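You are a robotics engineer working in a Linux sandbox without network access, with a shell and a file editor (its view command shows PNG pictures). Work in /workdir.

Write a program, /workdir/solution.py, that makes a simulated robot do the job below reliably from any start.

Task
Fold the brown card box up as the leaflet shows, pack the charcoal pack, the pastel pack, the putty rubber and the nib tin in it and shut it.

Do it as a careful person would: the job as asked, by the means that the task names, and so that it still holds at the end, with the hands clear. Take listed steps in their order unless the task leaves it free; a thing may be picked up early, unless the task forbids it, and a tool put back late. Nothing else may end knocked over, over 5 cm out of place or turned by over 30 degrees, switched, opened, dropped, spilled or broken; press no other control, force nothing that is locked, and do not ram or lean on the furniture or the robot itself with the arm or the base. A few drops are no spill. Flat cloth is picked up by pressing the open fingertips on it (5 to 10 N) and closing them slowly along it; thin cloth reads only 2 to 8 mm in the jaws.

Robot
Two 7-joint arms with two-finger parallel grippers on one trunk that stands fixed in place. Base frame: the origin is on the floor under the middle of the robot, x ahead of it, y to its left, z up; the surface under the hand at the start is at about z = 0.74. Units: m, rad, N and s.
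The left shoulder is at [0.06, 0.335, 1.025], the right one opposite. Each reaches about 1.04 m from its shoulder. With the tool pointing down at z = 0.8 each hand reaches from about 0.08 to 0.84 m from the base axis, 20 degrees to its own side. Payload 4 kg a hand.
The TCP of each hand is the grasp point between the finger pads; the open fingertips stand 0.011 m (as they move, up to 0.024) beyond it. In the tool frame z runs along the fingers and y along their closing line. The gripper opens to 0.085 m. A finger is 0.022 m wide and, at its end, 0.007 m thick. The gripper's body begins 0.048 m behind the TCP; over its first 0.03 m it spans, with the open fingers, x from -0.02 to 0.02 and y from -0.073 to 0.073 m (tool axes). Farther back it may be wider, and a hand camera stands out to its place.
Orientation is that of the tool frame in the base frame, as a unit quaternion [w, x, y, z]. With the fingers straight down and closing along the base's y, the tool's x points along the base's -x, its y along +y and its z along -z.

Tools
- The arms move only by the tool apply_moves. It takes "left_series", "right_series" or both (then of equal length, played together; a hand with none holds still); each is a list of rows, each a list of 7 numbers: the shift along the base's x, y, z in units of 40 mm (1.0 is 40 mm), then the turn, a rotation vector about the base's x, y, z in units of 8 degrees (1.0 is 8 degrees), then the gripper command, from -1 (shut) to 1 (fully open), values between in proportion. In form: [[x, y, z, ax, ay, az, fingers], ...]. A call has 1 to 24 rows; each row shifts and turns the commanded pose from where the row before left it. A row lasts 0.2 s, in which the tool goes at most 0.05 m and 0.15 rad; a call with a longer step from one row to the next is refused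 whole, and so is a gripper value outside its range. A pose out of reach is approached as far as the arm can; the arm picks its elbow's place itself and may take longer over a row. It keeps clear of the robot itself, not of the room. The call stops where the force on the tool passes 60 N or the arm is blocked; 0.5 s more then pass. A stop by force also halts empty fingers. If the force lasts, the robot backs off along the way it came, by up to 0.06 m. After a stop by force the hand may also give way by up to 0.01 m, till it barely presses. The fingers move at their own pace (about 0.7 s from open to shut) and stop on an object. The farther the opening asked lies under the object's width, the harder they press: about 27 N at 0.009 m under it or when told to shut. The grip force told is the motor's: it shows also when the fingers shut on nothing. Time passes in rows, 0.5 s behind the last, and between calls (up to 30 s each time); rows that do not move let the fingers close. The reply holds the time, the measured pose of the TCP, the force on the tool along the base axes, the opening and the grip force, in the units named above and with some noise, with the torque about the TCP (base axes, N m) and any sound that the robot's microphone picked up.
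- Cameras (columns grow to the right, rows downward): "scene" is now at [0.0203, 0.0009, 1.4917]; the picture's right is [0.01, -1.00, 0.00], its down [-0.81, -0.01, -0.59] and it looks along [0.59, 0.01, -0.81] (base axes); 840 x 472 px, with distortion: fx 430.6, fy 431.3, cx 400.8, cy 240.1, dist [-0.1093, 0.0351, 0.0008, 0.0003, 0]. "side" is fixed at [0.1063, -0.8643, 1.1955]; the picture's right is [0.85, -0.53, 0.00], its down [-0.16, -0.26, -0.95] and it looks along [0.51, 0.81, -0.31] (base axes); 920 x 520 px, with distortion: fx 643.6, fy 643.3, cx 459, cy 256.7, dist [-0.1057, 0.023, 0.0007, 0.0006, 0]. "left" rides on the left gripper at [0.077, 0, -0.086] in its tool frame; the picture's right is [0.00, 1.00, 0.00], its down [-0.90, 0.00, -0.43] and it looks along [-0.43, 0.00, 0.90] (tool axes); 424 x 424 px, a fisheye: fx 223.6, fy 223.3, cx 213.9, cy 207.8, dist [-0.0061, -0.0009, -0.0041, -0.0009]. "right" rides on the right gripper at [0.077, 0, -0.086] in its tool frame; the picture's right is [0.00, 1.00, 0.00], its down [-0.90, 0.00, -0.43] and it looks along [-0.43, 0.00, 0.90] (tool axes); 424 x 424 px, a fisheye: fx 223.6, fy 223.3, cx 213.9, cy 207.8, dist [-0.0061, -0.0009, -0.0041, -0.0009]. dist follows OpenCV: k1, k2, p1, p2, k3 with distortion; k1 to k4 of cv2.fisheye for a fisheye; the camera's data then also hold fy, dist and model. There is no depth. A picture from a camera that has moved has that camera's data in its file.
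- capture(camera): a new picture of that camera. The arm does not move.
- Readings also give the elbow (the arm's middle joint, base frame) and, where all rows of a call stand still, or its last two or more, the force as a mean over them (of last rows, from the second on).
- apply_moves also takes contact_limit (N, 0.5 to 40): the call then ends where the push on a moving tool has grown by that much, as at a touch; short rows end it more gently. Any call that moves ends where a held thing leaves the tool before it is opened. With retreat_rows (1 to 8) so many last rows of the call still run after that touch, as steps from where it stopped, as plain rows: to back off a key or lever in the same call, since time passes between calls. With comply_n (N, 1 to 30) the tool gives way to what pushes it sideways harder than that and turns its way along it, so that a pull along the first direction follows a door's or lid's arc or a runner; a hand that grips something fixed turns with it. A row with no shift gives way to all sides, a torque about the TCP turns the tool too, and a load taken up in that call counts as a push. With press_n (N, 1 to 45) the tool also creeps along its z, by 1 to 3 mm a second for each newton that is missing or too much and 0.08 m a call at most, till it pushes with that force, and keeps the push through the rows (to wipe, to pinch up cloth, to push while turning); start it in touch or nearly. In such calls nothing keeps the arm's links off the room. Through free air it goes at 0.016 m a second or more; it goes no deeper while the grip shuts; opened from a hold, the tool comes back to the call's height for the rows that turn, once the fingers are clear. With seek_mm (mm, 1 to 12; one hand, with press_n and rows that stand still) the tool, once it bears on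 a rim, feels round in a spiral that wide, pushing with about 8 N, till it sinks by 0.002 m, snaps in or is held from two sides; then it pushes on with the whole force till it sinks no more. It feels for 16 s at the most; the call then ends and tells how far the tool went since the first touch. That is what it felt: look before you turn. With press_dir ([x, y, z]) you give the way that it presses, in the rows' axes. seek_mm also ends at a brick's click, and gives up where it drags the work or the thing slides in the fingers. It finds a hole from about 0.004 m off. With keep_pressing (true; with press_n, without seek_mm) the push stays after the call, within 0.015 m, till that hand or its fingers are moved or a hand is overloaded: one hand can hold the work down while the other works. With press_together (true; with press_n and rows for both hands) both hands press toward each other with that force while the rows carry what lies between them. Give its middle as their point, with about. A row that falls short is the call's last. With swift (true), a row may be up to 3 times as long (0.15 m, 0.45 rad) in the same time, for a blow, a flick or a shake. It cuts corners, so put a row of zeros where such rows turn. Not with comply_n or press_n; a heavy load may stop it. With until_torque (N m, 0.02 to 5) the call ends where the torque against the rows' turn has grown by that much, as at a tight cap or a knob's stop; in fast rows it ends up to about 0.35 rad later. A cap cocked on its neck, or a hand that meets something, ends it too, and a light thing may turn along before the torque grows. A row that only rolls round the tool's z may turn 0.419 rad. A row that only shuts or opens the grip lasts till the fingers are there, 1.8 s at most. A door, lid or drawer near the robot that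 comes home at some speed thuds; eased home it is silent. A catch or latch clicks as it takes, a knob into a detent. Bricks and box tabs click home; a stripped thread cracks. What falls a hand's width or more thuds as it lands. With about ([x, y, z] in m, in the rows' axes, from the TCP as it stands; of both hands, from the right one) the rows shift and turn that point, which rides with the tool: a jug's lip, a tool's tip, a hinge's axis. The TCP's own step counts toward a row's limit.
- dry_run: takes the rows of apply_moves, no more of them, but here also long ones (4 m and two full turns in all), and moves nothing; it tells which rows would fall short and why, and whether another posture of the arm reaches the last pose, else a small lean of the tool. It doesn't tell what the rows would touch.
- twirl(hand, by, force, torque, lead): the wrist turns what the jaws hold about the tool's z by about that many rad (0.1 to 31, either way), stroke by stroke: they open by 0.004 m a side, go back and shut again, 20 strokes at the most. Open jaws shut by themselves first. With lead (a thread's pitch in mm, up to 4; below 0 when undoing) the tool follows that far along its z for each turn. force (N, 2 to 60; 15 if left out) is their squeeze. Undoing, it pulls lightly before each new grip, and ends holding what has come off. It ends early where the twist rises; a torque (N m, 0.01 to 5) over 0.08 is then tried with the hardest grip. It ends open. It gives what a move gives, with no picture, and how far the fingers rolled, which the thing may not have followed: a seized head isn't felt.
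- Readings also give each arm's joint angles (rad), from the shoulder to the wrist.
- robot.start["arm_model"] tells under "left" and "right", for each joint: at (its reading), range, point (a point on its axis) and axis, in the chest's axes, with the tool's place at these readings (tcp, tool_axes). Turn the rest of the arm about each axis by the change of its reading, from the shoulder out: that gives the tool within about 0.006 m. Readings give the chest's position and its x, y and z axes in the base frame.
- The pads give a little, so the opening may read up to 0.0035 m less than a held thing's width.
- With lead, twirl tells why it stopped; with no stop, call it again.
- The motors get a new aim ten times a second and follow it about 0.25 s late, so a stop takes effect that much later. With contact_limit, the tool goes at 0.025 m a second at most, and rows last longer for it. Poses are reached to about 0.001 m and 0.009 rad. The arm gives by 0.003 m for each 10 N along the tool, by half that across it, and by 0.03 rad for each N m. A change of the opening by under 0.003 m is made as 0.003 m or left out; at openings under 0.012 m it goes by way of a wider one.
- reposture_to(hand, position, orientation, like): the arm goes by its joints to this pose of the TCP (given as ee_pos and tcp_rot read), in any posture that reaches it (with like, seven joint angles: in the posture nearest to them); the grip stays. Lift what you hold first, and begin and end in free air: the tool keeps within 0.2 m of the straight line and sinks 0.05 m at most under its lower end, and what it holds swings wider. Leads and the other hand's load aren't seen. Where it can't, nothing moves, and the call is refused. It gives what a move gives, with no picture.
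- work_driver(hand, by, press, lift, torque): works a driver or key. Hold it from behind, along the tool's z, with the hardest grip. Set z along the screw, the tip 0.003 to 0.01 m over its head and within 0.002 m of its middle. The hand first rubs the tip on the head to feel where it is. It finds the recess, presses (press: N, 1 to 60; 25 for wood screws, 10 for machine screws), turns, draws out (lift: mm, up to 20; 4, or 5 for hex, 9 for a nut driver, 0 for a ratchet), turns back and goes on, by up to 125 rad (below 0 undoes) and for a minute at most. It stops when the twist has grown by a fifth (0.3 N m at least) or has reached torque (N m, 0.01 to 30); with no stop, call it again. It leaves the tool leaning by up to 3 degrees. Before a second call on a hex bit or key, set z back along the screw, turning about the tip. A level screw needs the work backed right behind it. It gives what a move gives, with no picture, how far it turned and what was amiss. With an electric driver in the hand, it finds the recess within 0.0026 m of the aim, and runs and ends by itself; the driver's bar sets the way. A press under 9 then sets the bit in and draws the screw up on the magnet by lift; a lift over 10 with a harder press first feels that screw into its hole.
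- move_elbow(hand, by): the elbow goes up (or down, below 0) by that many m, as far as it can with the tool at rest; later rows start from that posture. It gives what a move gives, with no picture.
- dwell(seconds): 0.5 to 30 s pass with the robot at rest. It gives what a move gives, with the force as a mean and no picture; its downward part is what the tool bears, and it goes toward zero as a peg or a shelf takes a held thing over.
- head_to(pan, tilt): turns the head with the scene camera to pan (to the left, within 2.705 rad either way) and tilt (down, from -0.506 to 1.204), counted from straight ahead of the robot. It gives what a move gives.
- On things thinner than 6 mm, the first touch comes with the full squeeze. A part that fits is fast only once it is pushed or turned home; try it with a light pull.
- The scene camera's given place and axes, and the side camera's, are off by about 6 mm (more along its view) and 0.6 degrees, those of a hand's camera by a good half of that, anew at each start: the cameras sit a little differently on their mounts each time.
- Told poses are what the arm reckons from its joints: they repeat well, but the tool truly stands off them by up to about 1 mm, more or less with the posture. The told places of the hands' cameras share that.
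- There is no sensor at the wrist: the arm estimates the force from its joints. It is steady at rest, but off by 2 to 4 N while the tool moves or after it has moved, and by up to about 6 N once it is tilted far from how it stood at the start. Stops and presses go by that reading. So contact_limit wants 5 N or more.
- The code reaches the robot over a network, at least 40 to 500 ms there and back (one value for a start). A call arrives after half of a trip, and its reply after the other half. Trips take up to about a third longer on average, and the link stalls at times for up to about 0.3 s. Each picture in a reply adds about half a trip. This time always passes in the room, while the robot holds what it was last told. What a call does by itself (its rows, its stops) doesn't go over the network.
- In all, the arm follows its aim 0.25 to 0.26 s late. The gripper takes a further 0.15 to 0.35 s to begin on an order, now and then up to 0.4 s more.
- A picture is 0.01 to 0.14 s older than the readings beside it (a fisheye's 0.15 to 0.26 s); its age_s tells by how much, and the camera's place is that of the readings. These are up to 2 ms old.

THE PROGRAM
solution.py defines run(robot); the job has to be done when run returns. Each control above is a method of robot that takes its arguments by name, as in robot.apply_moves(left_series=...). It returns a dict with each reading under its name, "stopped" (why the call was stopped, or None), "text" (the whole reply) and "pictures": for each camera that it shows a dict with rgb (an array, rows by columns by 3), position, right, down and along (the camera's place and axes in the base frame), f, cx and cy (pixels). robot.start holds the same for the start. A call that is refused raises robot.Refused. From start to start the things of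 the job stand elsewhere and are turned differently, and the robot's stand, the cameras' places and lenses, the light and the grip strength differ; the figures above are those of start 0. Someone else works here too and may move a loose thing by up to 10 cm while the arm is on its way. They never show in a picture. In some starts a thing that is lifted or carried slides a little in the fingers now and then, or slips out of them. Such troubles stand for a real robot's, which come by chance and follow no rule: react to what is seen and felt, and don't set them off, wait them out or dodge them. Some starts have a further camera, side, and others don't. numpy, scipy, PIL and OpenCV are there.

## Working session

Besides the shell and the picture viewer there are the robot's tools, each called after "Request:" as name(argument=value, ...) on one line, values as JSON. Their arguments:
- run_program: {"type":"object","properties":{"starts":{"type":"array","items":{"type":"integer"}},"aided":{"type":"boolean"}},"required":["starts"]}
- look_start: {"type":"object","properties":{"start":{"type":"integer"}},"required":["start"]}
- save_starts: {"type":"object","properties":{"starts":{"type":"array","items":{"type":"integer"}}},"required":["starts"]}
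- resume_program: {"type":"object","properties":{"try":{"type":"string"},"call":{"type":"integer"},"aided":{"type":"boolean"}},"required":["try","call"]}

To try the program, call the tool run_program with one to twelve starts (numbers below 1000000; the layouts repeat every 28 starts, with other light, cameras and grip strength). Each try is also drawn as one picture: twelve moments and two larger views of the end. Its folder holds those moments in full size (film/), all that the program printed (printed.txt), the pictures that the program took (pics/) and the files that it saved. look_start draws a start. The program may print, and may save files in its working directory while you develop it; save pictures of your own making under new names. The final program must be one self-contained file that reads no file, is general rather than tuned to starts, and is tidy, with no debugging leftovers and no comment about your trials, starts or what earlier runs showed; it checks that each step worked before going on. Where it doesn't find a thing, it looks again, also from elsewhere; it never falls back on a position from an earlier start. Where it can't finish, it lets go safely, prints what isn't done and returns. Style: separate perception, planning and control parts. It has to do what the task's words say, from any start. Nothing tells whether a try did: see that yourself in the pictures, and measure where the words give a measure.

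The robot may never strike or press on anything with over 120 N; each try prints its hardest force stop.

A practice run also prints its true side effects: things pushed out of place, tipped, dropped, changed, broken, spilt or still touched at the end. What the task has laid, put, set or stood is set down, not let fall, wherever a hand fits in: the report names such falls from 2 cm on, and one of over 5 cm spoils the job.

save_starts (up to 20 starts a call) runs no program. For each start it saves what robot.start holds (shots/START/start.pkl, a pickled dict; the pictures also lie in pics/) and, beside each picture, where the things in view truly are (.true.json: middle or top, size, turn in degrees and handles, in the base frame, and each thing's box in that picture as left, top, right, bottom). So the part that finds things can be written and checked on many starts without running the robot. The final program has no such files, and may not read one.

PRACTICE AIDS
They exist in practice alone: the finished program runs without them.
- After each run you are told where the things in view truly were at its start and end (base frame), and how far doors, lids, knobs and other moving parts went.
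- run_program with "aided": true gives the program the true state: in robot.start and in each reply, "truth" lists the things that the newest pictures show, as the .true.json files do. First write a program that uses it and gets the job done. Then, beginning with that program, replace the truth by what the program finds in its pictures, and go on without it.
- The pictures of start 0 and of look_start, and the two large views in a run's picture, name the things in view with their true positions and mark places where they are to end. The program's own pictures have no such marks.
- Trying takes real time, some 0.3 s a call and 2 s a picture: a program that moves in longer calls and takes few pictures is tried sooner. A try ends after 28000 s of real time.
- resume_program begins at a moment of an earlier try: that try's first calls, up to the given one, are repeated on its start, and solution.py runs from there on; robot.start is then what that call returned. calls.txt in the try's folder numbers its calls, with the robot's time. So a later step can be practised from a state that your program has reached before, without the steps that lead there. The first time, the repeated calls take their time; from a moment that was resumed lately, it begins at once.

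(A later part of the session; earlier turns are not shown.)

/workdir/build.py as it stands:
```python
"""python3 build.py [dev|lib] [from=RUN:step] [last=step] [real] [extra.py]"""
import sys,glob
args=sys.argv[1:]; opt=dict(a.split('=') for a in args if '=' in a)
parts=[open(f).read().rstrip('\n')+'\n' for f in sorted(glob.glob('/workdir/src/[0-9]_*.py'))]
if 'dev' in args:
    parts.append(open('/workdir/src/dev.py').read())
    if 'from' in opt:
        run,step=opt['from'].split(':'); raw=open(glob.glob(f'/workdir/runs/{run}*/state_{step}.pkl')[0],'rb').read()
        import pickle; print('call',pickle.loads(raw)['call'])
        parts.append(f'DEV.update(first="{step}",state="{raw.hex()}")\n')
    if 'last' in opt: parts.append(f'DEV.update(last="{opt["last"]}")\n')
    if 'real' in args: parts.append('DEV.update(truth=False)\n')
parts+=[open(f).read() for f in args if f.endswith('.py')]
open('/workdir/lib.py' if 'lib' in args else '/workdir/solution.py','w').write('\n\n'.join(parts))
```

```bash
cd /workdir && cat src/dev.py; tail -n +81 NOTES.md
```

```text
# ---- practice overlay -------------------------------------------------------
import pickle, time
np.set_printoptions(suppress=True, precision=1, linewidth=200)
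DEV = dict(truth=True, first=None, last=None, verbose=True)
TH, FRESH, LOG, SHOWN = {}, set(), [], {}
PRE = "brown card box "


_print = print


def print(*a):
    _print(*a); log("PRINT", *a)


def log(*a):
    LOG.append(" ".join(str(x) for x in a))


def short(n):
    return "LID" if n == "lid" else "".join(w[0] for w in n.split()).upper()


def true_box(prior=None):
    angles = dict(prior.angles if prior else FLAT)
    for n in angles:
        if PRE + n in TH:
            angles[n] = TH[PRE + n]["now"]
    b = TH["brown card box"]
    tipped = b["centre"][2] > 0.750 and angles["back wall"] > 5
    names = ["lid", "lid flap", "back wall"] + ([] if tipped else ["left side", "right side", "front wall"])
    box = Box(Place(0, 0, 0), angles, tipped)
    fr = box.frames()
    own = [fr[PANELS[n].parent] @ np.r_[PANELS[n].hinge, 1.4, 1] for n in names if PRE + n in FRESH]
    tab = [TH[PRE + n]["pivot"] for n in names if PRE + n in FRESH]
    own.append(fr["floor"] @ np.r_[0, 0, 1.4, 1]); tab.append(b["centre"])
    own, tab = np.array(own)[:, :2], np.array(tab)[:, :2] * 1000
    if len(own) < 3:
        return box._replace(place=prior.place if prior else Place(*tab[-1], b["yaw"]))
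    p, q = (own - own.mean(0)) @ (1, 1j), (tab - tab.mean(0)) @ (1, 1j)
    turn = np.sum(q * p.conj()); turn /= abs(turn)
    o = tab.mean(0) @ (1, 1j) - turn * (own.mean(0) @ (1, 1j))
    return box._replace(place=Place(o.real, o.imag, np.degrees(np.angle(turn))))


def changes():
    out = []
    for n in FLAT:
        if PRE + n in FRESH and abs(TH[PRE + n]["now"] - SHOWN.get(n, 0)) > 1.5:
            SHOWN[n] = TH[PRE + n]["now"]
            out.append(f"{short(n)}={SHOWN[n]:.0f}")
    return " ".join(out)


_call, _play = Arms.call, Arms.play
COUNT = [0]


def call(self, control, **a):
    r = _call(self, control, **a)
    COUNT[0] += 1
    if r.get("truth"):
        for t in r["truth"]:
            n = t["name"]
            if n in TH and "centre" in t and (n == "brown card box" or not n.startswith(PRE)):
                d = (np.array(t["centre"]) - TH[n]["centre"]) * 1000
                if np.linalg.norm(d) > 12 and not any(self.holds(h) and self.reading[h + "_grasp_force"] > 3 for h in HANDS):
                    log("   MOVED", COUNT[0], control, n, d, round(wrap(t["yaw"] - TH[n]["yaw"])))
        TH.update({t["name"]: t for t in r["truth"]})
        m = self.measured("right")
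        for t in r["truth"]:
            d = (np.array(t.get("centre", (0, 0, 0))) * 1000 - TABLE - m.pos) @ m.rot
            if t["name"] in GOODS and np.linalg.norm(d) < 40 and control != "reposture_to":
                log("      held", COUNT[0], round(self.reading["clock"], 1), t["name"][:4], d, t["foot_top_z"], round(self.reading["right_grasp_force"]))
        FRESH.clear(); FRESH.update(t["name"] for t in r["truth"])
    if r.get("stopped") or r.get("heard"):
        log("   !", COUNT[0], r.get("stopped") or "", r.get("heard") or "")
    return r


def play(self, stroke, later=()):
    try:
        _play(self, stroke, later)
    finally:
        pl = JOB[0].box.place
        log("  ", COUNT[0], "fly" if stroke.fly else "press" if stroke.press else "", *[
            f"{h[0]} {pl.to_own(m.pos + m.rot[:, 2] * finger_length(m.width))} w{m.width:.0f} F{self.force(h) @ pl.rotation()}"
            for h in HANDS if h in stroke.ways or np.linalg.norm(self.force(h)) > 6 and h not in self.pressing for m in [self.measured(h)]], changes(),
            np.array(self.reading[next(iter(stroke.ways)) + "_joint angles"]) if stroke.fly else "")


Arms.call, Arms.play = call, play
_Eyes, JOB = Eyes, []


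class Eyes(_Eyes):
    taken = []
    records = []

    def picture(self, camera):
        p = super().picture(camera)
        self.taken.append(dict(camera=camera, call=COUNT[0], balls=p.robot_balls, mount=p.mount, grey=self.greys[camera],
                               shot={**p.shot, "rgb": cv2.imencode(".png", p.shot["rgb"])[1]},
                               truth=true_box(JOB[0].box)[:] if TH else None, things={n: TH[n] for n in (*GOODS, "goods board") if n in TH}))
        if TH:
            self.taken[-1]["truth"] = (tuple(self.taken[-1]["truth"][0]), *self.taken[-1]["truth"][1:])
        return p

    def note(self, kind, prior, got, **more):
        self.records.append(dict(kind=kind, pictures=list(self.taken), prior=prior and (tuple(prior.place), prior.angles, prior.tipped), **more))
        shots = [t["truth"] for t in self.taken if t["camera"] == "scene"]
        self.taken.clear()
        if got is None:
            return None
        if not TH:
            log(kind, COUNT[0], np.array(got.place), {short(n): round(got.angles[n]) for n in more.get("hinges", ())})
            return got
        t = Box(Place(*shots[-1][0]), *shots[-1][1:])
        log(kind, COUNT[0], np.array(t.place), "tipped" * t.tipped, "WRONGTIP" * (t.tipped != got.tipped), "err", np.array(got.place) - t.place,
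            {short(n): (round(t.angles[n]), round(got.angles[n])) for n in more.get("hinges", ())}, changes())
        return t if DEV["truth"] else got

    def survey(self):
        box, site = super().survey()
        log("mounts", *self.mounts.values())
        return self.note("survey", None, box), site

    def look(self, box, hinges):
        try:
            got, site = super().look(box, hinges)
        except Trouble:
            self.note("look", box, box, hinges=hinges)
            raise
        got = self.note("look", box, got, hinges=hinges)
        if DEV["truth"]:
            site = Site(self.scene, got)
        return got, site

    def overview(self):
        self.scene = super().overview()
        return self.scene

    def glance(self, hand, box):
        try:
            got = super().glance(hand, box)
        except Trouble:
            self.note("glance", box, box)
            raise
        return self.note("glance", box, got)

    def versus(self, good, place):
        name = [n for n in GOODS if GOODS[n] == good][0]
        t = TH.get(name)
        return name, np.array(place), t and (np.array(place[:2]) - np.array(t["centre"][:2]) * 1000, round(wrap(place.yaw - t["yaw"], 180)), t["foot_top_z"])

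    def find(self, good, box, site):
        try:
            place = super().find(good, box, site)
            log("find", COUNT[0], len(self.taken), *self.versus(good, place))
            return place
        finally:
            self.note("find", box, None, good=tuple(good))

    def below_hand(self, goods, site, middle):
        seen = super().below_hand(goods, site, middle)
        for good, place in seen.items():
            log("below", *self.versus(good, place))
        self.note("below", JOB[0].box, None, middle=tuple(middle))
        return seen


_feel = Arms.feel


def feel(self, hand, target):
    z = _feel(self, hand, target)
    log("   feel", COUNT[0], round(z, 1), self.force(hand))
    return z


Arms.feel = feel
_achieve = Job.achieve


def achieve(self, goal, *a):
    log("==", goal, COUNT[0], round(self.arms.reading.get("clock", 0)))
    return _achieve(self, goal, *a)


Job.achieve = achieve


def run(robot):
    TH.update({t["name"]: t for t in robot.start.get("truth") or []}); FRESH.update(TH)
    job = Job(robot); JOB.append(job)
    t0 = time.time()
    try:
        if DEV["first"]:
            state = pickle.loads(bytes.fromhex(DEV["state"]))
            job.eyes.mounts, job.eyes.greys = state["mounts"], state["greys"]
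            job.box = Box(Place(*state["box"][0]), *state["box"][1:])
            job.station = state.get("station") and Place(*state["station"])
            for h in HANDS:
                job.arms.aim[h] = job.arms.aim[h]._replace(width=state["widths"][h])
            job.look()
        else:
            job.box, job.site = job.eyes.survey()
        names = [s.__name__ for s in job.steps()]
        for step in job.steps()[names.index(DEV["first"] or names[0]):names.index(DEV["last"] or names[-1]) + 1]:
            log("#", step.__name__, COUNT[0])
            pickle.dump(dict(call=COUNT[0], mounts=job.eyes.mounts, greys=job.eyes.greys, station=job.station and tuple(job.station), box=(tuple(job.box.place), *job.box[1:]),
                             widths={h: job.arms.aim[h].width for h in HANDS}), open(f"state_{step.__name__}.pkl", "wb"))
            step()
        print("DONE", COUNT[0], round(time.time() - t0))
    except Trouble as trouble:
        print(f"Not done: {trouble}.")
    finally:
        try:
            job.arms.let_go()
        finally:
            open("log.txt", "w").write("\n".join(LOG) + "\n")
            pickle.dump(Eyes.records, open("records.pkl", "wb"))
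```

```bash
cd /workdir && python3 build.py && python3 -c "import ast;ast.parse(open('solution.py').read())" && wc -l solution.py && grep -n -i "truth" solution.py; cp -r src /tmp/src_044
```

```text
1687 solution.py
```

Request:
run_program(starts=[131,132,133,134,135,136,137,138,139,114,115,117])

```text
start 131: the program ran to its end; ended at 1403 s after 512 calls; force stops 0; side effects: none; picture: runs/045_start131/film.png
truly, at the start (base frame, m): brown card box middle [0.506, 0.115, 0.741], turned -108.0 degrees; charcoal pack middle [0.543, -0.136, 0.757], turned -90.0 degrees; brown card box inside top [0.508, 0.115, 0.743], turned -108.0 degrees; pastel pack middle [0.473, -0.132, 0.757], turned -92.0 degrees; putty rubber middle [0.404, -0.128, 0.756], turned -94.0 degrees; nib tin middle [0.334, -0.124, 0.757], turned -93.0 degrees; brown card box left side middle [0.542, 0.224, 0.741], turned to 0.0 degrees (shut 90.0, open 0.0); goods board middle [0.436, -0.13, 0.744], turned -93.0 degrees; brown card box back wall middle [0.601, 0.084, 0.741], turned to -0.0 degrees (shut 90.0, open 0.0); brown card box front wall middle [0.411, 0.147, 0.741], turned to -0.0 degrees (shut 90.0, open 0.0); brown card box left back ear middle [0.637, 0.193, 0.741], turned to 0.0 degrees (shut 90.0, open 0.0); brown card box left front ear middle [0.445, 0.257, 0.741], turned to -0.0 degrees (shut 90.0, open 0.0); brown card box wall top middle [0.385, 0.155, 0.741], turned to -0.0 degrees (shut 90.0, open 0.0); brown card box right side middle [0.47, 0.006, 0.741], turned to 0.0 degrees (shut 90.0, open 0.0); brown card box inner wall middle [0.36, 0.164, 0.741], turned to 0.0 degrees (shut 90.0, open 0.0); brown card box right back ear middle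 [0.565, -0.025, 0.741], turned to 0.0 degrees (shut 90.0, open 0.0)
truly, at the end (base frame, m): brown card box middle [0.404, 0.17, 0.741], turned -1.0 degrees; charcoal pack middle [0.399, 0.173, 0.752], turned -88.0 degrees; brown card box inside top [0.404, 0.172, 0.743], turned -1.0 degrees; pastel pack middle [0.353, 0.174, 0.752], turned -91.0 degrees; putty rubber middle [0.452, 0.147, 0.751], turned -91.0 degrees; nib tin middle [0.454, 0.202, 0.752], turned -124.0 degrees; brown card box back wall middle [0.405, 0.248, 0.765], turned to 87.5 degrees (shut 90.0, open 0.0); brown card box left back ear middle [0.34, 0.244, 0.765], turned to 89.5 degrees (shut 90.0, open 0.0); brown card box right back ear middle [0.47, 0.242, 0.765], turned to 89.6 degrees (shut 90.0, open 0.0); brown card box lid middle [0.404, 0.177, 0.785], turned to 95.1 degrees (shut 90.0, open 0.0); goods board middle [0.437, -0.13, 0.744], turned -93.0 degrees; brown card box left lid wing middle [0.319, 0.176, 0.767], turned to 94.6 degrees (shut 90.0, open 0.0); brown card box right lid wing middle [0.49, 0.174, 0.767], turned to 93.9 degrees (shut 90.0, open 0.0); brown card box left side middle [0.312, 0.171, 0.765], turned to 89.7 degrees (shut 90.0, open 0.0); brown card box right side middle [0.496, 0.169, 0.765], turned to 89.7 degrees (shut 90.0, open 0.0); brown card box wall top middle [0.403, 0.096, 0.789], turned to 82.1 degrees (shut 90.0, open 0.0)
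truly, parts that move: brown card box left side turns from 90 (shut) to 0 (open) degrees: 0 at the start, 0 to 145.9 on the way, 89.7 at the end; brown card box back wall turns from 90 (shut) to 0 (open) degrees: -0 at the start, -0.9 to 90.9 on the way, 87.5 at the end; brown card box front wall turns from 90 (shut) to 0 (open) degrees: -0 at the start, -0 to 90.7 on the way, 89.5 at the end; brown card box left back ear turns from 90 (shut) to 0 (open) degrees: 0 at the start, -27.2 to 157.1 on the way, 89.5 at the end; brown card box left front ear turns from 90 (shut) to 0 (open) degrees: -0 at the start, -27.2 to 158.7 on the way, 89.6 at the end; brown card box wall top turns from 90 (shut) to 0 (open) degrees: -0 at the start, -0 to 85 on the way, 82.1 at the end; brown card box right side turns from 90 (shut) to 0 (open) degrees: 0 at the start, 0 to 146.5 on the way, 89.7 at the end; brown card box inner wall turns from 90 (shut) to 0 (open) degrees: 0 at the start, 0 to 127.3 on the way, 98 at the end
Trying to pack the pastel pack: the right hand holds nothing.

start 132: the program ran to its end; ended at 1344 s after 502 calls; force stops 0; side effects: none; picture: runs/045_start132/film.png
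truly, at the start (base frame, m): brown card box middle [0.39, 0.221, 0.741], turned -35.0 degrees; charcoal pack middle [0.381, -0.219, 0.757], turned -174.0 degrees; brown card box inside top [0.391, 0.222, 0.743], turned -35.0 degrees; pastel pack middle [0.378, -0.149, 0.757], turned -176.0 degrees; putty rubber middle [0.374, -0.079, 0.756], turned -178.0 degrees; nib tin middle [0.371, -0.009, 0.757], turned -177.0 degrees; brown card box right side middle [0.485, 0.155, 0.741], turned to 0.0 degrees (shut 90.0, open 0.0); brown card box right back ear middle [0.542, 0.237, 0.741], turned to 0.0 degrees (shut 90.0, open 0.0); brown card box back wall middle [0.448, 0.303, 0.741], turned to -0.0 degrees (shut 90.0, open 0.0); brown card box right lid wing middle [0.59, 0.323, 0.741], turned to 0.0 degrees (shut 90.0, open 0.0); brown card box right front ear middle [0.426, 0.071, 0.741], turned to -0.0 degrees (shut 90.0, open 0.0); brown card box lid middle [0.502, 0.381, 0.741], turned to 0.0 degrees (shut 90.0, open 0.0); goods board middle [0.376, -0.111, 0.744], turned -177.0 degrees; brown card box front wall middle [0.333, 0.139, 0.741], turned to -0.0 degrees (shut 90.0, open 0.0); brown card box wall top middle [0.317, 0.117, 0.741], turned to -0.0 degrees (shut 90.0, open 0.0); brown card box left side middle [0.296, 0.287, 0.741], turned to 0.0 degrees (shut 90.0, open 0.0)
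truly, at the end (base frame, m): brown card box middle [0.484, 0.129, 0.741], turned 0.0 degrees; charcoal pack middle [0.484, 0.133, 0.752], turned 87.0 degrees; brown card box inside top [0.484, 0.131, 0.743], turned 0.0 degrees; pastel pack middle [0.436, 0.13, 0.752], turned 90.0 degrees; putty rubber middle [0.533, 0.105, 0.751], turned 90.0 degrees; nib tin middle [0.535, 0.157, 0.752], turned 152.0 degrees; brown card box left back ear middle [0.419, 0.203, 0.765], turned to 89.5 degrees (shut 90.0, open 0.0); brown card box back wall middle [0.485, 0.207, 0.765], turned to 87.5 degrees (shut 90.0, open 0.0); goods board middle [0.376, -0.11, 0.744], turned -177.0 degrees; brown card box right back ear middle [0.55, 0.202, 0.765], turned to 89.5 degrees (shut 90.0, open 0.0); brown card box lid middle [0.484, 0.136, 0.785], turned to 95.1 degrees (shut 90.0, open 0.0); brown card box left lid wing middle [0.399, 0.135, 0.767], turned to 95.3 degrees (shut 90.0, open 0.0); brown card box left side middle [0.392, 0.13, 0.765], turned to 89.7 degrees (shut 90.0, open 0.0); brown card box right lid wing middle [0.57, 0.134, 0.767], turned to 93.9 degrees (shut 90.0, open 0.0); brown card box right side middle [0.576, 0.129, 0.765], turned to 89.7 degrees (shut 90.0, open 0.0); box leaflet middle [0.765, -0.257, 0.873], turned -98.0 degrees
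truly, parts that move: brown card box right side turns from 90 (shut) to 0 (open) degrees: 0 at the start, 0 to 144.2 on the way, 89.7 at the end; brown card box right back ear turns from 90 (shut) to 0 (open) degrees: 0 at the start, -22.5 to 157.4 on the way, 89.5 at the end; brown card box back wall turns from 90 (shut) to 0 (open) degrees: -0 at the start, -0.6 to 90.8 on the way, 87.5 at the end; brown card box right lid wing turns from 90 (shut) to 0 (open) degrees: 0 at the start, 0 to 159.1 on the way, 93.9 at the end; brown card box right front ear turns from 90 (shut) to 0 (open) degrees: -0 at the start, -22.6 to 159.3 on the way, 89.6 at the end; brown card box lid turns from 90 (shut) to 0 (open) degrees: 0 at the start, -1 to 95.2 on the way, 95.1 at the end; brown card box front wall turns from 90 (shut) to 0 (open) degrees: -0 at the start, -0 to 90.7 on the way, 89.5 at the end; brown card box wall top turns from 90 (shut) to 0 (open) degrees: -0 at the start, -0 to 84 on the way, 79.8 at the end
Trying to pack the putty rubber: it is no longer where it was seen.

start 133: the program ran to its end; ended at 1242 s after 496 calls; force stops 0; side effects: none; picture: runs/045_start133/film.png
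truly, at the start (base frame, m): brown card box middle [0.498, 0.216, 0.741], turned -16.0 degrees; charcoal pack middle [0.629, -0.173, 0.757], turned -97.0 degrees; brown card box inside top [0.499, 0.218, 0.743], turned -16.0 degrees; pastel pack middle [0.56, -0.16, 0.757], turned -100.0 degrees; putty rubber middle [0.492, -0.146, 0.756], turned -102.0 degrees; nib tin middle [0.423, -0.133, 0.757], turned -101.0 degrees; goods board middle [0.523, -0.152, 0.744], turned -101.0 degrees; brown card box front wall middle [0.471, 0.12, 0.741], turned to -0.0 degrees (shut 90.0, open 0.0); brown card box wall top middle [0.463, 0.094, 0.741], turned to -0.0 degrees (shut 90.0, open 0.0); brown card box left front ear middle [0.359, 0.15, 0.741], turned to -0.0 degrees (shut 90.0, open 0.0); brown card box inner wall middle [0.456, 0.069, 0.741], turned to 0.0 degrees (shut 90.0, open 0.0); brown card box left side middle [0.388, 0.248, 0.741], turned to 0.0 degrees (shut 90.0, open 0.0); brown card box right front ear middle [0.581, 0.086, 0.741], turned to -0.0 degrees (shut 90.0, open 0.0); brown card box right side middle [0.609, 0.185, 0.741], turned to 0.0 degrees (shut 90.0, open 0.0); brown card box back wall middle [0.526, 0.313, 0.741], turned to -0.0 degrees (shut 90.0, open 0.0); brown card box left back ear middle [0.416, 0.344, 0.741], turned to 0.0 degrees (shut 90.0, open 0.0)
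truly, at the end (base frame, m): brown card box middle [0.404, 0.167, 0.741], turned 0.0 degrees; charcoal pack middle [0.398, 0.171, 0.752], turned -89.0 degrees; brown card box inside top [0.404, 0.169, 0.743], turned 0.0 degrees; pastel pack middle [0.352, 0.172, 0.752], turned -90.0 degrees; putty rubber middle [0.453, 0.146, 0.751], turned -91.0 degrees; nib tin middle [0.452, 0.195, 0.752], turned -131.0 degrees; brown card box back wall middle [0.404, 0.245, 0.765], turned to 87.5 degrees (shut 90.0, open 0.0); brown card box left back ear middle [0.339, 0.241, 0.765], turned to 89.4 degrees (shut 90.0, open 0.0); brown card box right back ear middle [0.469, 0.24, 0.765], turned to 89.5 degrees (shut 90.0, open 0.0); brown card box lid middle [0.404, 0.175, 0.785], turned to 95.1 degrees (shut 90.0, open 0.0); goods board middle [0.525, -0.152, 0.744], turned -101.0 degrees; brown card box left lid wing middle [0.318, 0.173, 0.767], turned to 95.2 degrees (shut 90.0, open 0.0); brown card box right lid wing middle [0.49, 0.172, 0.767], turned to 93.3 degrees (shut 90.0, open 0.0); brown card box left side middle [0.312, 0.168, 0.765], turned to 89.7 degrees (shut 90.0, open 0.0); brown card box right side middle [0.495, 0.167, 0.765], turned to 89.7 degrees (shut 90.0, open 0.0); brown card box wall top middle [0.403, 0.094, 0.789], turned to 78.5 degrees (shut 90.0, open 0.0)
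truly, parts that move: brown card box front wall turns from 90 (shut) to 0 (open) degrees: -0 at the start, -0 to 90.9 on the way, 89.5 at the end; brown card box wall top turns from 90 (shut) to 0 (open) degrees: -0 at the start, -0 to 82.5 on the way, 78.5 at the end; brown card box left front ear turns from 90 (shut) to 0 (open) degrees: -0 at the start, -16.2 to 160.2 on the way, 89.6 at the end; brown card box inner wall turns from 90 (shut) to 0 (open) degrees: 0 at the start, 0 to 126.1 on the way, 100.5 at the end; brown card box left side turns from 90 (shut) to 0 (open) degrees: 0 at the start, 0 to 141.9 on the way, 89.7 at the end; brown card box right front ear turns from 90 (shut) to 0 (open) degrees: -0 at the start, -25.7 to 159.7 on the way, 89.6 at the end; brown card box right side turns from 90 (shut) to 0 (open) degrees: 0 at the start, 0 to 145.3 on the way, 89.7 at the end; brown card box back wall turns from 90 (shut) to 0 (open) degrees: -0 at the start, -1 to 91 on the way, 87.5 at the end

start 134: the program ran to its end; ended at 1307 s after 497 calls; force stops 0; side effects: none; picture: runs/045_start134/film.png
truly, at the start (base frame, m): brown card box middle [0.519, 0.054, 0.741], turned -11.0 degrees; charcoal pack middle [0.543, -0.231, 0.757], turned -85.0 degrees; brown card box inside top [0.519, 0.055, 0.743], turned -11.0 degrees; pastel pack middle [0.473, -0.233, 0.757], turned -88.0 degrees; putty rubber middle [0.403, -0.234, 0.756], turned -90.0 degrees; nib tin middle [0.333, -0.235, 0.757], turned -89.0 degrees; brown card box back wall middle [0.537, 0.152, 0.741], turned to -0.0 degrees (shut 90.0, open 0.0); brown card box right back ear middle [0.65, 0.13, 0.741], turned to 0.0 degrees (shut 90.0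, open 0.0); brown card box right side middle [0.632, 0.032, 0.741], turned to 0.0 degrees (shut 90.0, open 0.0); brown card box left back ear middle [0.424, 0.173, 0.741], turned to 0.0 degrees (shut 90.0, open 0.0); brown card box left side middle [0.405, 0.075, 0.741], turned to 0.0 degrees (shut 90.0, open 0.0); brown card box lid middle [0.555, 0.245, 0.741], turned to 0.0 degrees (shut 90.0, open 0.0); brown card box front wall middle [0.5, -0.045, 0.741], turned to -0.0 degrees (shut 90.0, open 0.0); brown card box right lid wing middle [0.658, 0.229, 0.741], turned to 0.0 degrees (shut 90.0, open 0.0); brown card box left lid wing middle [0.452, 0.268, 0.741], turned to 0.0 degrees (shut 90.0, open 0.0); brown card box wall top middle [0.495, -0.071, 0.741], turned to -0.0 degrees (shut 90.0, open 0.0)
truly, at the end (base frame, m): brown card box middle [0.489, 0.086, 0.741], turned -1.0 degrees; charcoal pack middle [0.486, 0.091, 0.752], turned -90.0 degrees; brown card box inside top [0.489, 0.088, 0.743], turned -1.0 degrees; pastel pack middle [0.439, 0.093, 0.752], turned -91.0 degrees; putty rubber middle [0.538, 0.065, 0.751], turned -91.0 degrees; nib tin middle [0.541, 0.115, 0.752], turned -120.0 degrees; goods board middle [0.435, -0.233, 0.744], turned -89.0 degrees; yellow t-shirt middle [0.531, 0.584, 0.775], its own corners (two of the hem, then the upper outer ends) [[0.506, 0.644, 0.741], [0.554, 0.593, 0.741], [0.519, 0.481, 0.744], [0.492, 0.56, 0.741]], the middle of its top edge [0.511, 0.568, 0.817], 17% lying open; brown card box left back ear middle [0.425, 0.161, 0.765], turned to 89.5 degrees (shut 90.0, open 0.0); brown card box back wall middle [0.491, 0.163, 0.765], turned to 88.7 degrees (shut 90.0, open 0.0); brown card box right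 back ear middle [0.556, 0.158, 0.765], turned to 89.5 degrees (shut 90.0, open 0.0); brown card box left lid wing middle [0.404, 0.092, 0.767], turned to 95.5 degrees (shut 90.0, open 0.0); brown card box lid middle [0.489, 0.092, 0.785], turned to 93.9 degrees (shut 90.0, open 0.0); brown card box left side middle [0.397, 0.088, 0.765], turned to 89.5 degrees (shut 90.0, open 0.0); brown card box wall top middle [0.487, 0.013, 0.789], turned to 78.8 degrees (shut 90.0, open 0.0); brown card box left front ear middle [0.425, 0.014, 0.765], turned to 89.6 degrees (shut 90.0, open 0.0)
truly, parts that move: brown card box back wall turns from 90 (shut) to 0 (open) degrees: -0 at the start, -1.3 to 90.6 on the way, 88.7 at the end; brown card box right back ear turns from 90 (shut) to 0 (open) degrees: 0 at the start, -24.5 to 157.7 on the way, 89.5 at the end; brown card box right side turns from 90 (shut) to 0 (open) degrees: 0 at the start, 0 to 144.9 on the way, 89.5 at the end; brown card box left back ear turns from 90 (shut) to 0 (open) degrees: 0 at the start, -25.9 to 159.3 on the way, 89.5 at the end; brown card box left side turns from 90 (shut) to 0 (open) degrees: 0 at the start, 0 to 145.4 on the way, 89.5 at the end; brown card box lid turns from 90 (shut) to 0 (open) degrees: 0 at the start, -1.4 to 93.9 on the way, 93.9 at the end; brown card box front wall turns from 90 (shut) to 0 (open) degrees: -0 at the start, -0 to 90.7 on the way, 89.5 at the end; brown card box right lid wing turns from 90 (shut) to 0 (open) degrees: 0 at the start, 0 to 157.8 on the way, 93.4 at the end

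start 135: the program ran to its end; ended at 1274 s after 510 calls; force stops 0; side effects: none; picture: runs/045_start135/film.png
truly, at the start (base frame, m): brown card box middle [0.443, 0.19, 0.741], turned -94.0 degrees; charcoal pack middle [0.395, -0.236, 0.757], turned 143.0 degrees; brown card box inside top [0.445, 0.19, 0.743], turned -94.0 degrees; pastel pack middle [0.441, -0.183, 0.757], turned 140.0 degrees; putty rubber middle [0.487, -0.131, 0.756], turned 138.0 degrees; nib tin middle [0.533, -0.078, 0.757], turned 139.0 degrees; brown card box back wall middle [0.543, 0.184, 0.741], turned to -0.0 degrees (shut 90.0, open 0.0); brown card box left back ear middle [0.55, 0.299, 0.741], turned to 0.0 degrees (shut 90.0, open 0.0); brown card box left side middle [0.45, 0.305, 0.741], turned to 0.0 degrees (shut 90.0, open 0.0); brown card box lid middle [0.638, 0.178, 0.741], turned to 0.0 degrees (shut 90.0, open 0.0); brown card box right back ear middle [0.535, 0.069, 0.741], turned to 0.0 degrees (shut 90.0, open 0.0); brown card box right side middle [0.436, 0.075, 0.741], turned to 0.0 degrees (shut 90.0, open 0.0); brown card box front wall middle [0.343, 0.196, 0.741], turned to -0.0 degrees (shut 90.0, open 0.0); brown card box left lid wing middle [0.648, 0.282, 0.741], turned to 0.0 degrees (shut 90.0, open 0.0); brown card box right lid wing middle [0.634, 0.073, 0.741], turned to 0.0 degrees (shut 90.0, open 0.0); brown card box wall top middle [0.316, 0.198, 0.741], turned to -0.0 degrees (shut 90.0, open 0.0)
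truly, at the end (base frame, m): brown card box middle [0.469, 0.126, 0.741], turned 1.0 degrees; charcoal pack middle [0.466, 0.129, 0.752], turned 97.0 degrees; brown card box inside top [0.469, 0.127, 0.743], turned 1.0 degrees; pastel pack middle [0.418, 0.126, 0.752], turned 91.0 degrees; putty rubber middle [0.516, 0.101, 0.751], turned 95.0 degrees; nib tin middle [0.519, 0.154, 0.752], turned 110.0 degrees; brown card box left back ear middle [0.403, 0.199, 0.765], turned to 89.5 degrees (shut 90.0, open 0.0); brown card box back wall middle [0.468, 0.203, 0.765], turned to 87.5 degrees (shut 90.0, open 0.0); goods board middle [0.467, -0.154, 0.744], turned 139.0 degrees; brown card box right back ear middle [0.533, 0.2, 0.765], turned to 89.5 degrees (shut 90.0, open 0.0); brown card box lid middle [0.468, 0.133, 0.786], turned to 94.5 degrees (shut 90.0, open 0.0); brown card box left lid wing middle [0.383, 0.13, 0.768], turned to 95.3 degrees (shut 90.0, open 0.0); brown card box left side middle [0.377, 0.125, 0.765], turned to 89.6 degrees (shut 90.0, open 0.0); brown card box right lid wing middle [0.555, 0.131, 0.768], turned to 92.7 degrees (shut 90.0, open 0.0); brown card box right side middle [0.56, 0.127, 0.765], turned to 89.6 degrees (shut 90.0, open 0.0); brown card box wall top middle [0.469, 0.052, 0.789], turned to 79.1 degrees (shut 90.0, open 0.0)
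truly, parts that move: brown card box back wall turns from 90 (shut) to 0 (open) degrees: -0 at the start, -1.2 to 90.6 on the way, 87.5 at the end; brown card box left back ear turns from 90 (shut) to 0 (open) degrees: 0 at the start, -27.9 to 157.9 on the way, 89.5 at the end; brown card box left side turns from 90 (shut) to 0 (open) degrees: 0 at the start, 0 to 146.6 on the way, 89.6 at the end; brown card box lid turns from 90 (shut) to 0 (open) degrees: 0 at the start, -0.9 to 94.5 on the way, 94.5 at the end; brown card box right back ear turns from 90 (shut) to 0 (open) degrees: 0 at the start, -25.7 to 158.1 on the way, 89.5 at the end; brown card box right side turns from 90 (shut) to 0 (open) degrees: 0 at the start, 0 to 145.3 on the way, 89.6 at the end; brown card box front wall turns from 90 (shut) to 0 (open) degrees: -0 at the start, -0 to 90.7 on the way, 89.6 at the end; brown card box left lid wing turns from 90 (shut) to 0 (open) degrees: 0 at the start, 0 to 162 on the way, 95.3 at the end
Trying to pack the pastel pack: the right hand holds nothing.

start 136: the program ran to its end; ended at 1249 s after 497 calls; force stops 0; side effects: none; picture: runs/045_start136/film.png
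truly, at the start (base frame, m): brown card box middle [0.521, 0.224, 0.741], turned -101.0 degrees; charcoal pack middle [0.425, -0.206, 0.757], turned 159.0 degrees; brown card box inside top [0.522, 0.223, 0.743], turned -101.0 degrees; pastel pack middle [0.455, -0.143, 0.757], turned 156.0 degrees; putty rubber middle [0.484, -0.08, 0.756], turned 154.0 degrees; nib tin middle [0.514, -0.016, 0.757], turned 155.0 degrees; goods board middle [0.471, -0.109, 0.744], turned 155.0 degrees; brown card box front wall middle [0.422, 0.243, 0.741], turned to -0.0 degrees (shut 90.0, open 0.0); brown card box right side middle [0.498, 0.111, 0.741], turned to 0.0 degrees (shut 90.0, open 0.0); brown card box wall top middle [0.396, 0.248, 0.741], turned to -0.0 degrees (shut 90.0, open 0.0); brown card box back wall middle [0.619, 0.204, 0.741], turned to -0.0 degrees (shut 90.0, open 0.0); brown card box right front ear middle [0.398, 0.131, 0.741], turned to -0.0 degrees (shut 90.0, open 0.0); brown card box left side middle [0.543, 0.337, 0.741], turned to 0.0 degrees (shut 90.0, open 0.0); brown card box inner wall middle [0.37, 0.253, 0.741], turned to 0.0 degrees (shut 90.0, open 0.0); brown card box right back ear middle [0.596, 0.092, 0.741], turned to 0.0 degrees (shut 90.0, open 0.0); brown card box left front ear middle [0.442, 0.356, 0.741], turned to -0.0 degrees (shut 90.0, open 0.0)
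truly, at the end (base frame, m): brown card box middle [0.464, 0.148, 0.741], turned -1.0 degrees; charcoal pack middle [0.461, 0.151, 0.752], turned 90.0 degrees; brown card box inside top [0.464, 0.15, 0.743], turned -1.0 degrees; pastel pack middle [0.416, 0.152, 0.752], turned 90.0 degrees; putty rubber middle [0.514, 0.124, 0.751], turned 88.0 degrees; nib tin middle [0.516, 0.177, 0.752], turned 123.0 degrees; brown card box left back ear middle [0.401, 0.223, 0.765], turned to 89.7 degrees (shut 90.0, open 0.0); brown card box back wall middle [0.466, 0.226, 0.765], turned to 87.5 degrees (shut 90.0, open 0.0); brown card box right back ear middle [0.531, 0.221, 0.765], turned to 89.7 degrees (shut 90.0, open 0.0); brown card box lid middle [0.465, 0.155, 0.785], turned to 95.1 degrees (shut 90.0, open 0.0); brown card box left lid wing middle [0.379, 0.155, 0.767], turned to 94.8 degrees (shut 90.0, open 0.0); brown card box left side middle [0.373, 0.15, 0.765], turned to 89.7 degrees (shut 90.0, open 0.0); goods board middle [0.471, -0.109, 0.744], turned 155.0 degrees; brown card box right lid wing middle [0.55, 0.152, 0.767], turned to 95.4 degrees (shut 90.0, open 0.0); brown card box right side middle [0.556, 0.147, 0.765], turned to 89.7 degrees (shut 90.0, open 0.0); brown card box wall top middle [0.463, 0.075, 0.789], turned to 77.9 degrees (shut 90.0, open 0.0)
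truly, parts that move: brown card box front wall turns from 90 (shut) to 0 (open) degrees: -0 at the start, -0 to 90.8 on the way, 89.5 at the end; brown card box right side turns from 90 (shut) to 0 (open) degrees: 0 at the start, 0 to 144.6 on the way, 89.7 at the end; brown card box wall top turns from 90 (shut) to 0 (open) degrees: -0 at the start, -0 to 82.1 on the way, 77.9 at the end; brown card box back wall turns from 90 (shut) to 0 (open) degrees: -0 at the start, -1 to 90.8 on the way, 87.5 at the end; brown card box right front ear turns from 90 (shut) to 0 (open) degrees: -0 at the start, -23.8 to 159.1 on the way, 89.6 at the end; brown card box left side turns from 90 (shut) to 0 (open) degrees: 0 at the start, 0 to 144.2 on the way, 89.7 at the end; brown card box inner wall turns from 90 (shut) to 0 (open) degrees: 0 at the start, 0 to 125.6 on the way, 101.1 at the end; brown card box right back ear turns from 90 (shut) to 0 (open) degrees: 0 at the start, -23.8 to 157.2 on the way, 89.7 at the end

start 137: the program ran to its end; ended at 1489 s after 515 calls; force stops 0; side effects: none; picture: runs/045_start137/film.png
truly, at the start (base frame, m): brown card box middle [0.449, 0.174, 0.741], turned -67.0 degrees; charcoal pack middle [0.534, -0.184, 0.757], turned -108.0 degrees; brown card box inside top [0.45, 0.175, 0.743], turned -67.0 degrees; pastel pack middle [0.469, -0.158, 0.757], turned -111.0 degrees; putty rubber middle [0.404, -0.132, 0.756], turned -113.0 degrees; nib tin middle [0.339, -0.106, 0.757], turned -112.0 degrees; box leaflet middle [0.806, -0.285, 0.873], turned -90.0 degrees; goods board middle [0.434, -0.144, 0.744], turned -112.0 degrees; brown card box front wall middle [0.357, 0.135, 0.741],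 turned to -0.0 degrees (shut 90.0, open 0.0); brown card box right side middle [0.494, 0.069, 0.741], turned to 0.0 degrees (shut 90.0, open 0.0); brown card box wall top middle [0.332, 0.124, 0.741], turned to -0.0 degrees (shut 90.0, open 0.0); brown card box right front ear middle [0.4, 0.028, 0.741], turned to -0.0 degrees (shut 90.0, open 0.0); brown card box back wall middle [0.541, 0.214, 0.741], turned to -0.0 degrees (shut 90.0, open 0.0); brown card box inner wall middle [0.308, 0.114, 0.741], turned to 0.0 degrees (shut 90.0, open 0.0); brown card box left side middle [0.403, 0.28, 0.741], turned to 0.0 degrees (shut 90.0, open 0.0); brown card box right back ear middle [0.586, 0.108, 0.741], turned to 0.0 degrees (shut 90.0, open 0.0)
truly, at the end (base frame, m): brown card box middle [0.472, 0.116, 0.741], turned -1.0 degrees; charcoal pack middle [0.467, 0.12, 0.752], turned -89.0 degrees; brown card box inside top [0.472, 0.118, 0.743], turned -1.0 degrees; pastel pack middle [0.422, 0.12, 0.752], turned -91.0 degrees; putty rubber middle [0.521, 0.094, 0.751], turned -89.0 degrees; nib tin middle [0.522, 0.144, 0.752], turned -142.0 degrees; brown card box left back ear middle [0.408, 0.191, 0.765], turned to 89.4 degrees (shut 90.0, open 0.0); goods board middle [0.434, -0.144, 0.744], turned -112.0 degrees; brown card box back wall middle [0.473, 0.194, 0.765], turned to 87.5 degrees (shut 90.0, open 0.0); brown card box right back ear middle [0.538, 0.189, 0.765], turned to 89.4 degrees (shut 90.0, open 0.0); brown card box lid middle [0.472, 0.123, 0.785], turned to 95.1 degrees (shut 90.0, open 0.0); brown card box left lid wing middle [0.387, 0.122, 0.767], turned to 95.0 degrees (shut 90.0, open 0.0); brown card box left side middle [0.381,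 0.117, 0.765], turned to 89.7 degrees (shut 90.0, open 0.0); yellow t-shirt middle [0.532, 0.684, 0.775], its own corners (two of the hem, then the upper outer ends) [[0.507, 0.744, 0.741], [0.554, 0.693, 0.741], [0.52, 0.58, 0.742], [0.492, 0.66, 0.741]], the middle of its top edge [0.511, 0.668, 0.817], 17% lying open; brown card box right lid wing middle [0.558, 0.12, 0.767], turned to 93.1 degrees (shut 90.0, open 0.0); brown card box right side middle [0.564, 0.115, 0.765], turned to 89.7 degrees (shut 90.0, open 0.0)
truly, parts that move: brown card box front wall turns from 90 (shut) to 0 (open) degrees: -0 at the start, -0 to 90.7 on the way, 89.4 at the end; brown card box right side turns from 90 (shut) to 0 (open) degrees: 0 at the start, 0 to 145.8 on the way, 89.7 at the end; brown card box wall top turns from 90 (shut) to 0 (open) degrees: -0 at the start, -0 to 91.2 on the way, 85.6 at the end; brown card box right front ear turns from 90 (shut) to 0 (open) degrees: -0 at the start, -27 to 158.4 on the way, 89.6 at the end; brown card box back wall turns from 90 (shut) to 0 (open) degrees: -0 at the start, -1.7 to 90.6 on the way, 87.5 at the end; brown card box inner wall turns from 90 (shut) to 0 (open) degrees: 0 at the start, 0 to 128.3 on the way, 93.5 at the end; brown card box left side turns from 90 (shut) to 0 (open) degrees: 0 at the start, 0 to 145.9 on the way, 89.7 at the end; brown card box right back ear turns from 90 (shut) to 0 (open) degrees: 0 at the start, -26.9 to 158.7 on the way, 89.4 at the end
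Trying to pack the pastel pack: the right hand holds nothing.

start 138: the program ran to its end; ended at 1407 s after 494 calls; force stops 0; side effects: none; picture: runs/045_start138/film.png
truly, at the start (base frame, m): brown card box middle [0.541, 0.206, 0.741], turned -62.0 degrees; charcoal pack middle [0.406, -0.234, 0.757], turned -171.0 degrees; brown card box inside top [0.542, 0.206, 0.743], turned -62.0 degrees; pastel pack middle [0.4, -0.164, 0.757], turned -174.0 degrees; putty rubber middle [0.393, -0.094, 0.756], turned -176.0 degrees; nib tin middle [0.387, -0.025, 0.757], turned -175.0 degrees; goods board middle [0.396, -0.126, 0.744], turned -175.0 degrees; brown card box wall top middle [0.428, 0.147, 0.741], turned to -0.0 degrees (shut 90.0, open 0.0); brown card box front wall middle [0.452, 0.159, 0.741], turned to -0.0 degrees (shut 90.0, open 0.0); brown card box inner wall middle [0.405, 0.135, 0.741], turned to 0.0 degrees (shut 90.0, open 0.0); brown card box left front ear middle [0.397, 0.26, 0.741], turned to -0.0 degrees (shut 90.0, open 0.0); brown card box left side middle [0.488, 0.308, 0.741], turned to 0.0 degrees (shut 90.0, open 0.0); brown card box right front ear middle [0.503, 0.056, 0.741], turned to -0.0 degrees (shut 90.0, open 0.0); brown card box right side middle [0.594, 0.104, 0.741], turned to 0.0 degrees (shut 90.0, open 0.0); brown card box back wall middle [0.63, 0.252, 0.741], turned to -0.0 degrees (shut 90.0, open 0.0); box leaflet middle [0.845, -0.282, 0.873], turned -73.0 degrees
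truly, at the end (base frame, m): brown card box middle [0.473, 0.137, 0.741], turned -10.0 degrees; charcoal pack middle [0.47, 0.143, 0.752], turned 82.0 degrees; brown card box inside top [0.473, 0.139, 0.743], turned -10.0 degrees; pastel pack middle [0.424, 0.149, 0.752], turned 82.0 degrees; putty rubber middle [0.517, 0.106, 0.751], turned 81.0 degrees; nib tin middle [0.527, 0.158, 0.752], turned 145.0 degrees; brown card box left back ear middle [0.421, 0.221, 0.765], turned to 89.5 degrees (shut 90.0, open 0.0); brown card box back wall middle [0.486, 0.214, 0.765], turned to 87.5 degrees (shut 90.0, open 0.0); goods board middle [0.396, -0.126, 0.744], turned -175.0 degrees; brown card box left lid wing middle [0.389, 0.157, 0.767], turned to 93.7 degrees (shut 90.0, open 0.0); brown card box left side middle [0.383, 0.153, 0.765], turned to 89.7 degrees (shut 90.0, open 0.0); brown card box right back ear middle [0.55, 0.199, 0.765], turned to 89.6 degrees (shut 90.0, open 0.0); brown card box lid middle [0.474, 0.144, 0.785], turned to 95.1 degrees (shut 90.0, open 0.0); brown card box right lid wing middle [0.558, 0.127, 0.767], turned to 93.2 degrees (shut 90.0, open 0.0); brown card box right side middle [0.563, 0.122, 0.765], turned to 89.7 degrees (shut 90.0, open 0.0); brown card box left front ear middle [0.399, 0.076, 0.765], turned to 89.6 degrees (shut 90.0, open 0.0)
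truly, parts that move: brown card box wall top turns from 90 (shut) to 0 (open) degrees: -0 at the start, -0 to 83.1 on the way, 79.2 at the end; brown card box front wall turns from 90 (shut) to 0 (open) degrees: -0 at the start, -0 to 90.8 on the way, 89.5 at the end; brown card box inner wall turns from 90 (shut) to 0 (open) degrees: 0 at the start, 0 to 127.2 on the way, 99.7 at the end; brown card box left front ear turns from 90 (shut) to 0 (open) degrees: -0 at the start, -27.9 to 161.9 on the way, 89.6 at the end; brown card box left side turns from 90 (shut) to 0 (open) degrees: 0 at the start, 0 to 146.5 on the way, 89.7 at the end; brown card box right front ear turns from 90 (shut) to 0 (open) degrees: -0 at the start, -23.1 to 158.8 on the way, 89.6 at the end; brown card box right side turns from 90 (shut) to 0 (open) degrees: 0 at the start, 0 to 144.4 on the way, 89.7 at the end; brown card box back wall turns from 90 (shut) to 0 (open) degrees: -0 at the start, -1 to 90.6 on the way, 87.5 at the end

start 139: the program ran to its end; ended at 1489 s after 498 calls; force stops 0; side effects: none; picture: runs/045_start139/film.png
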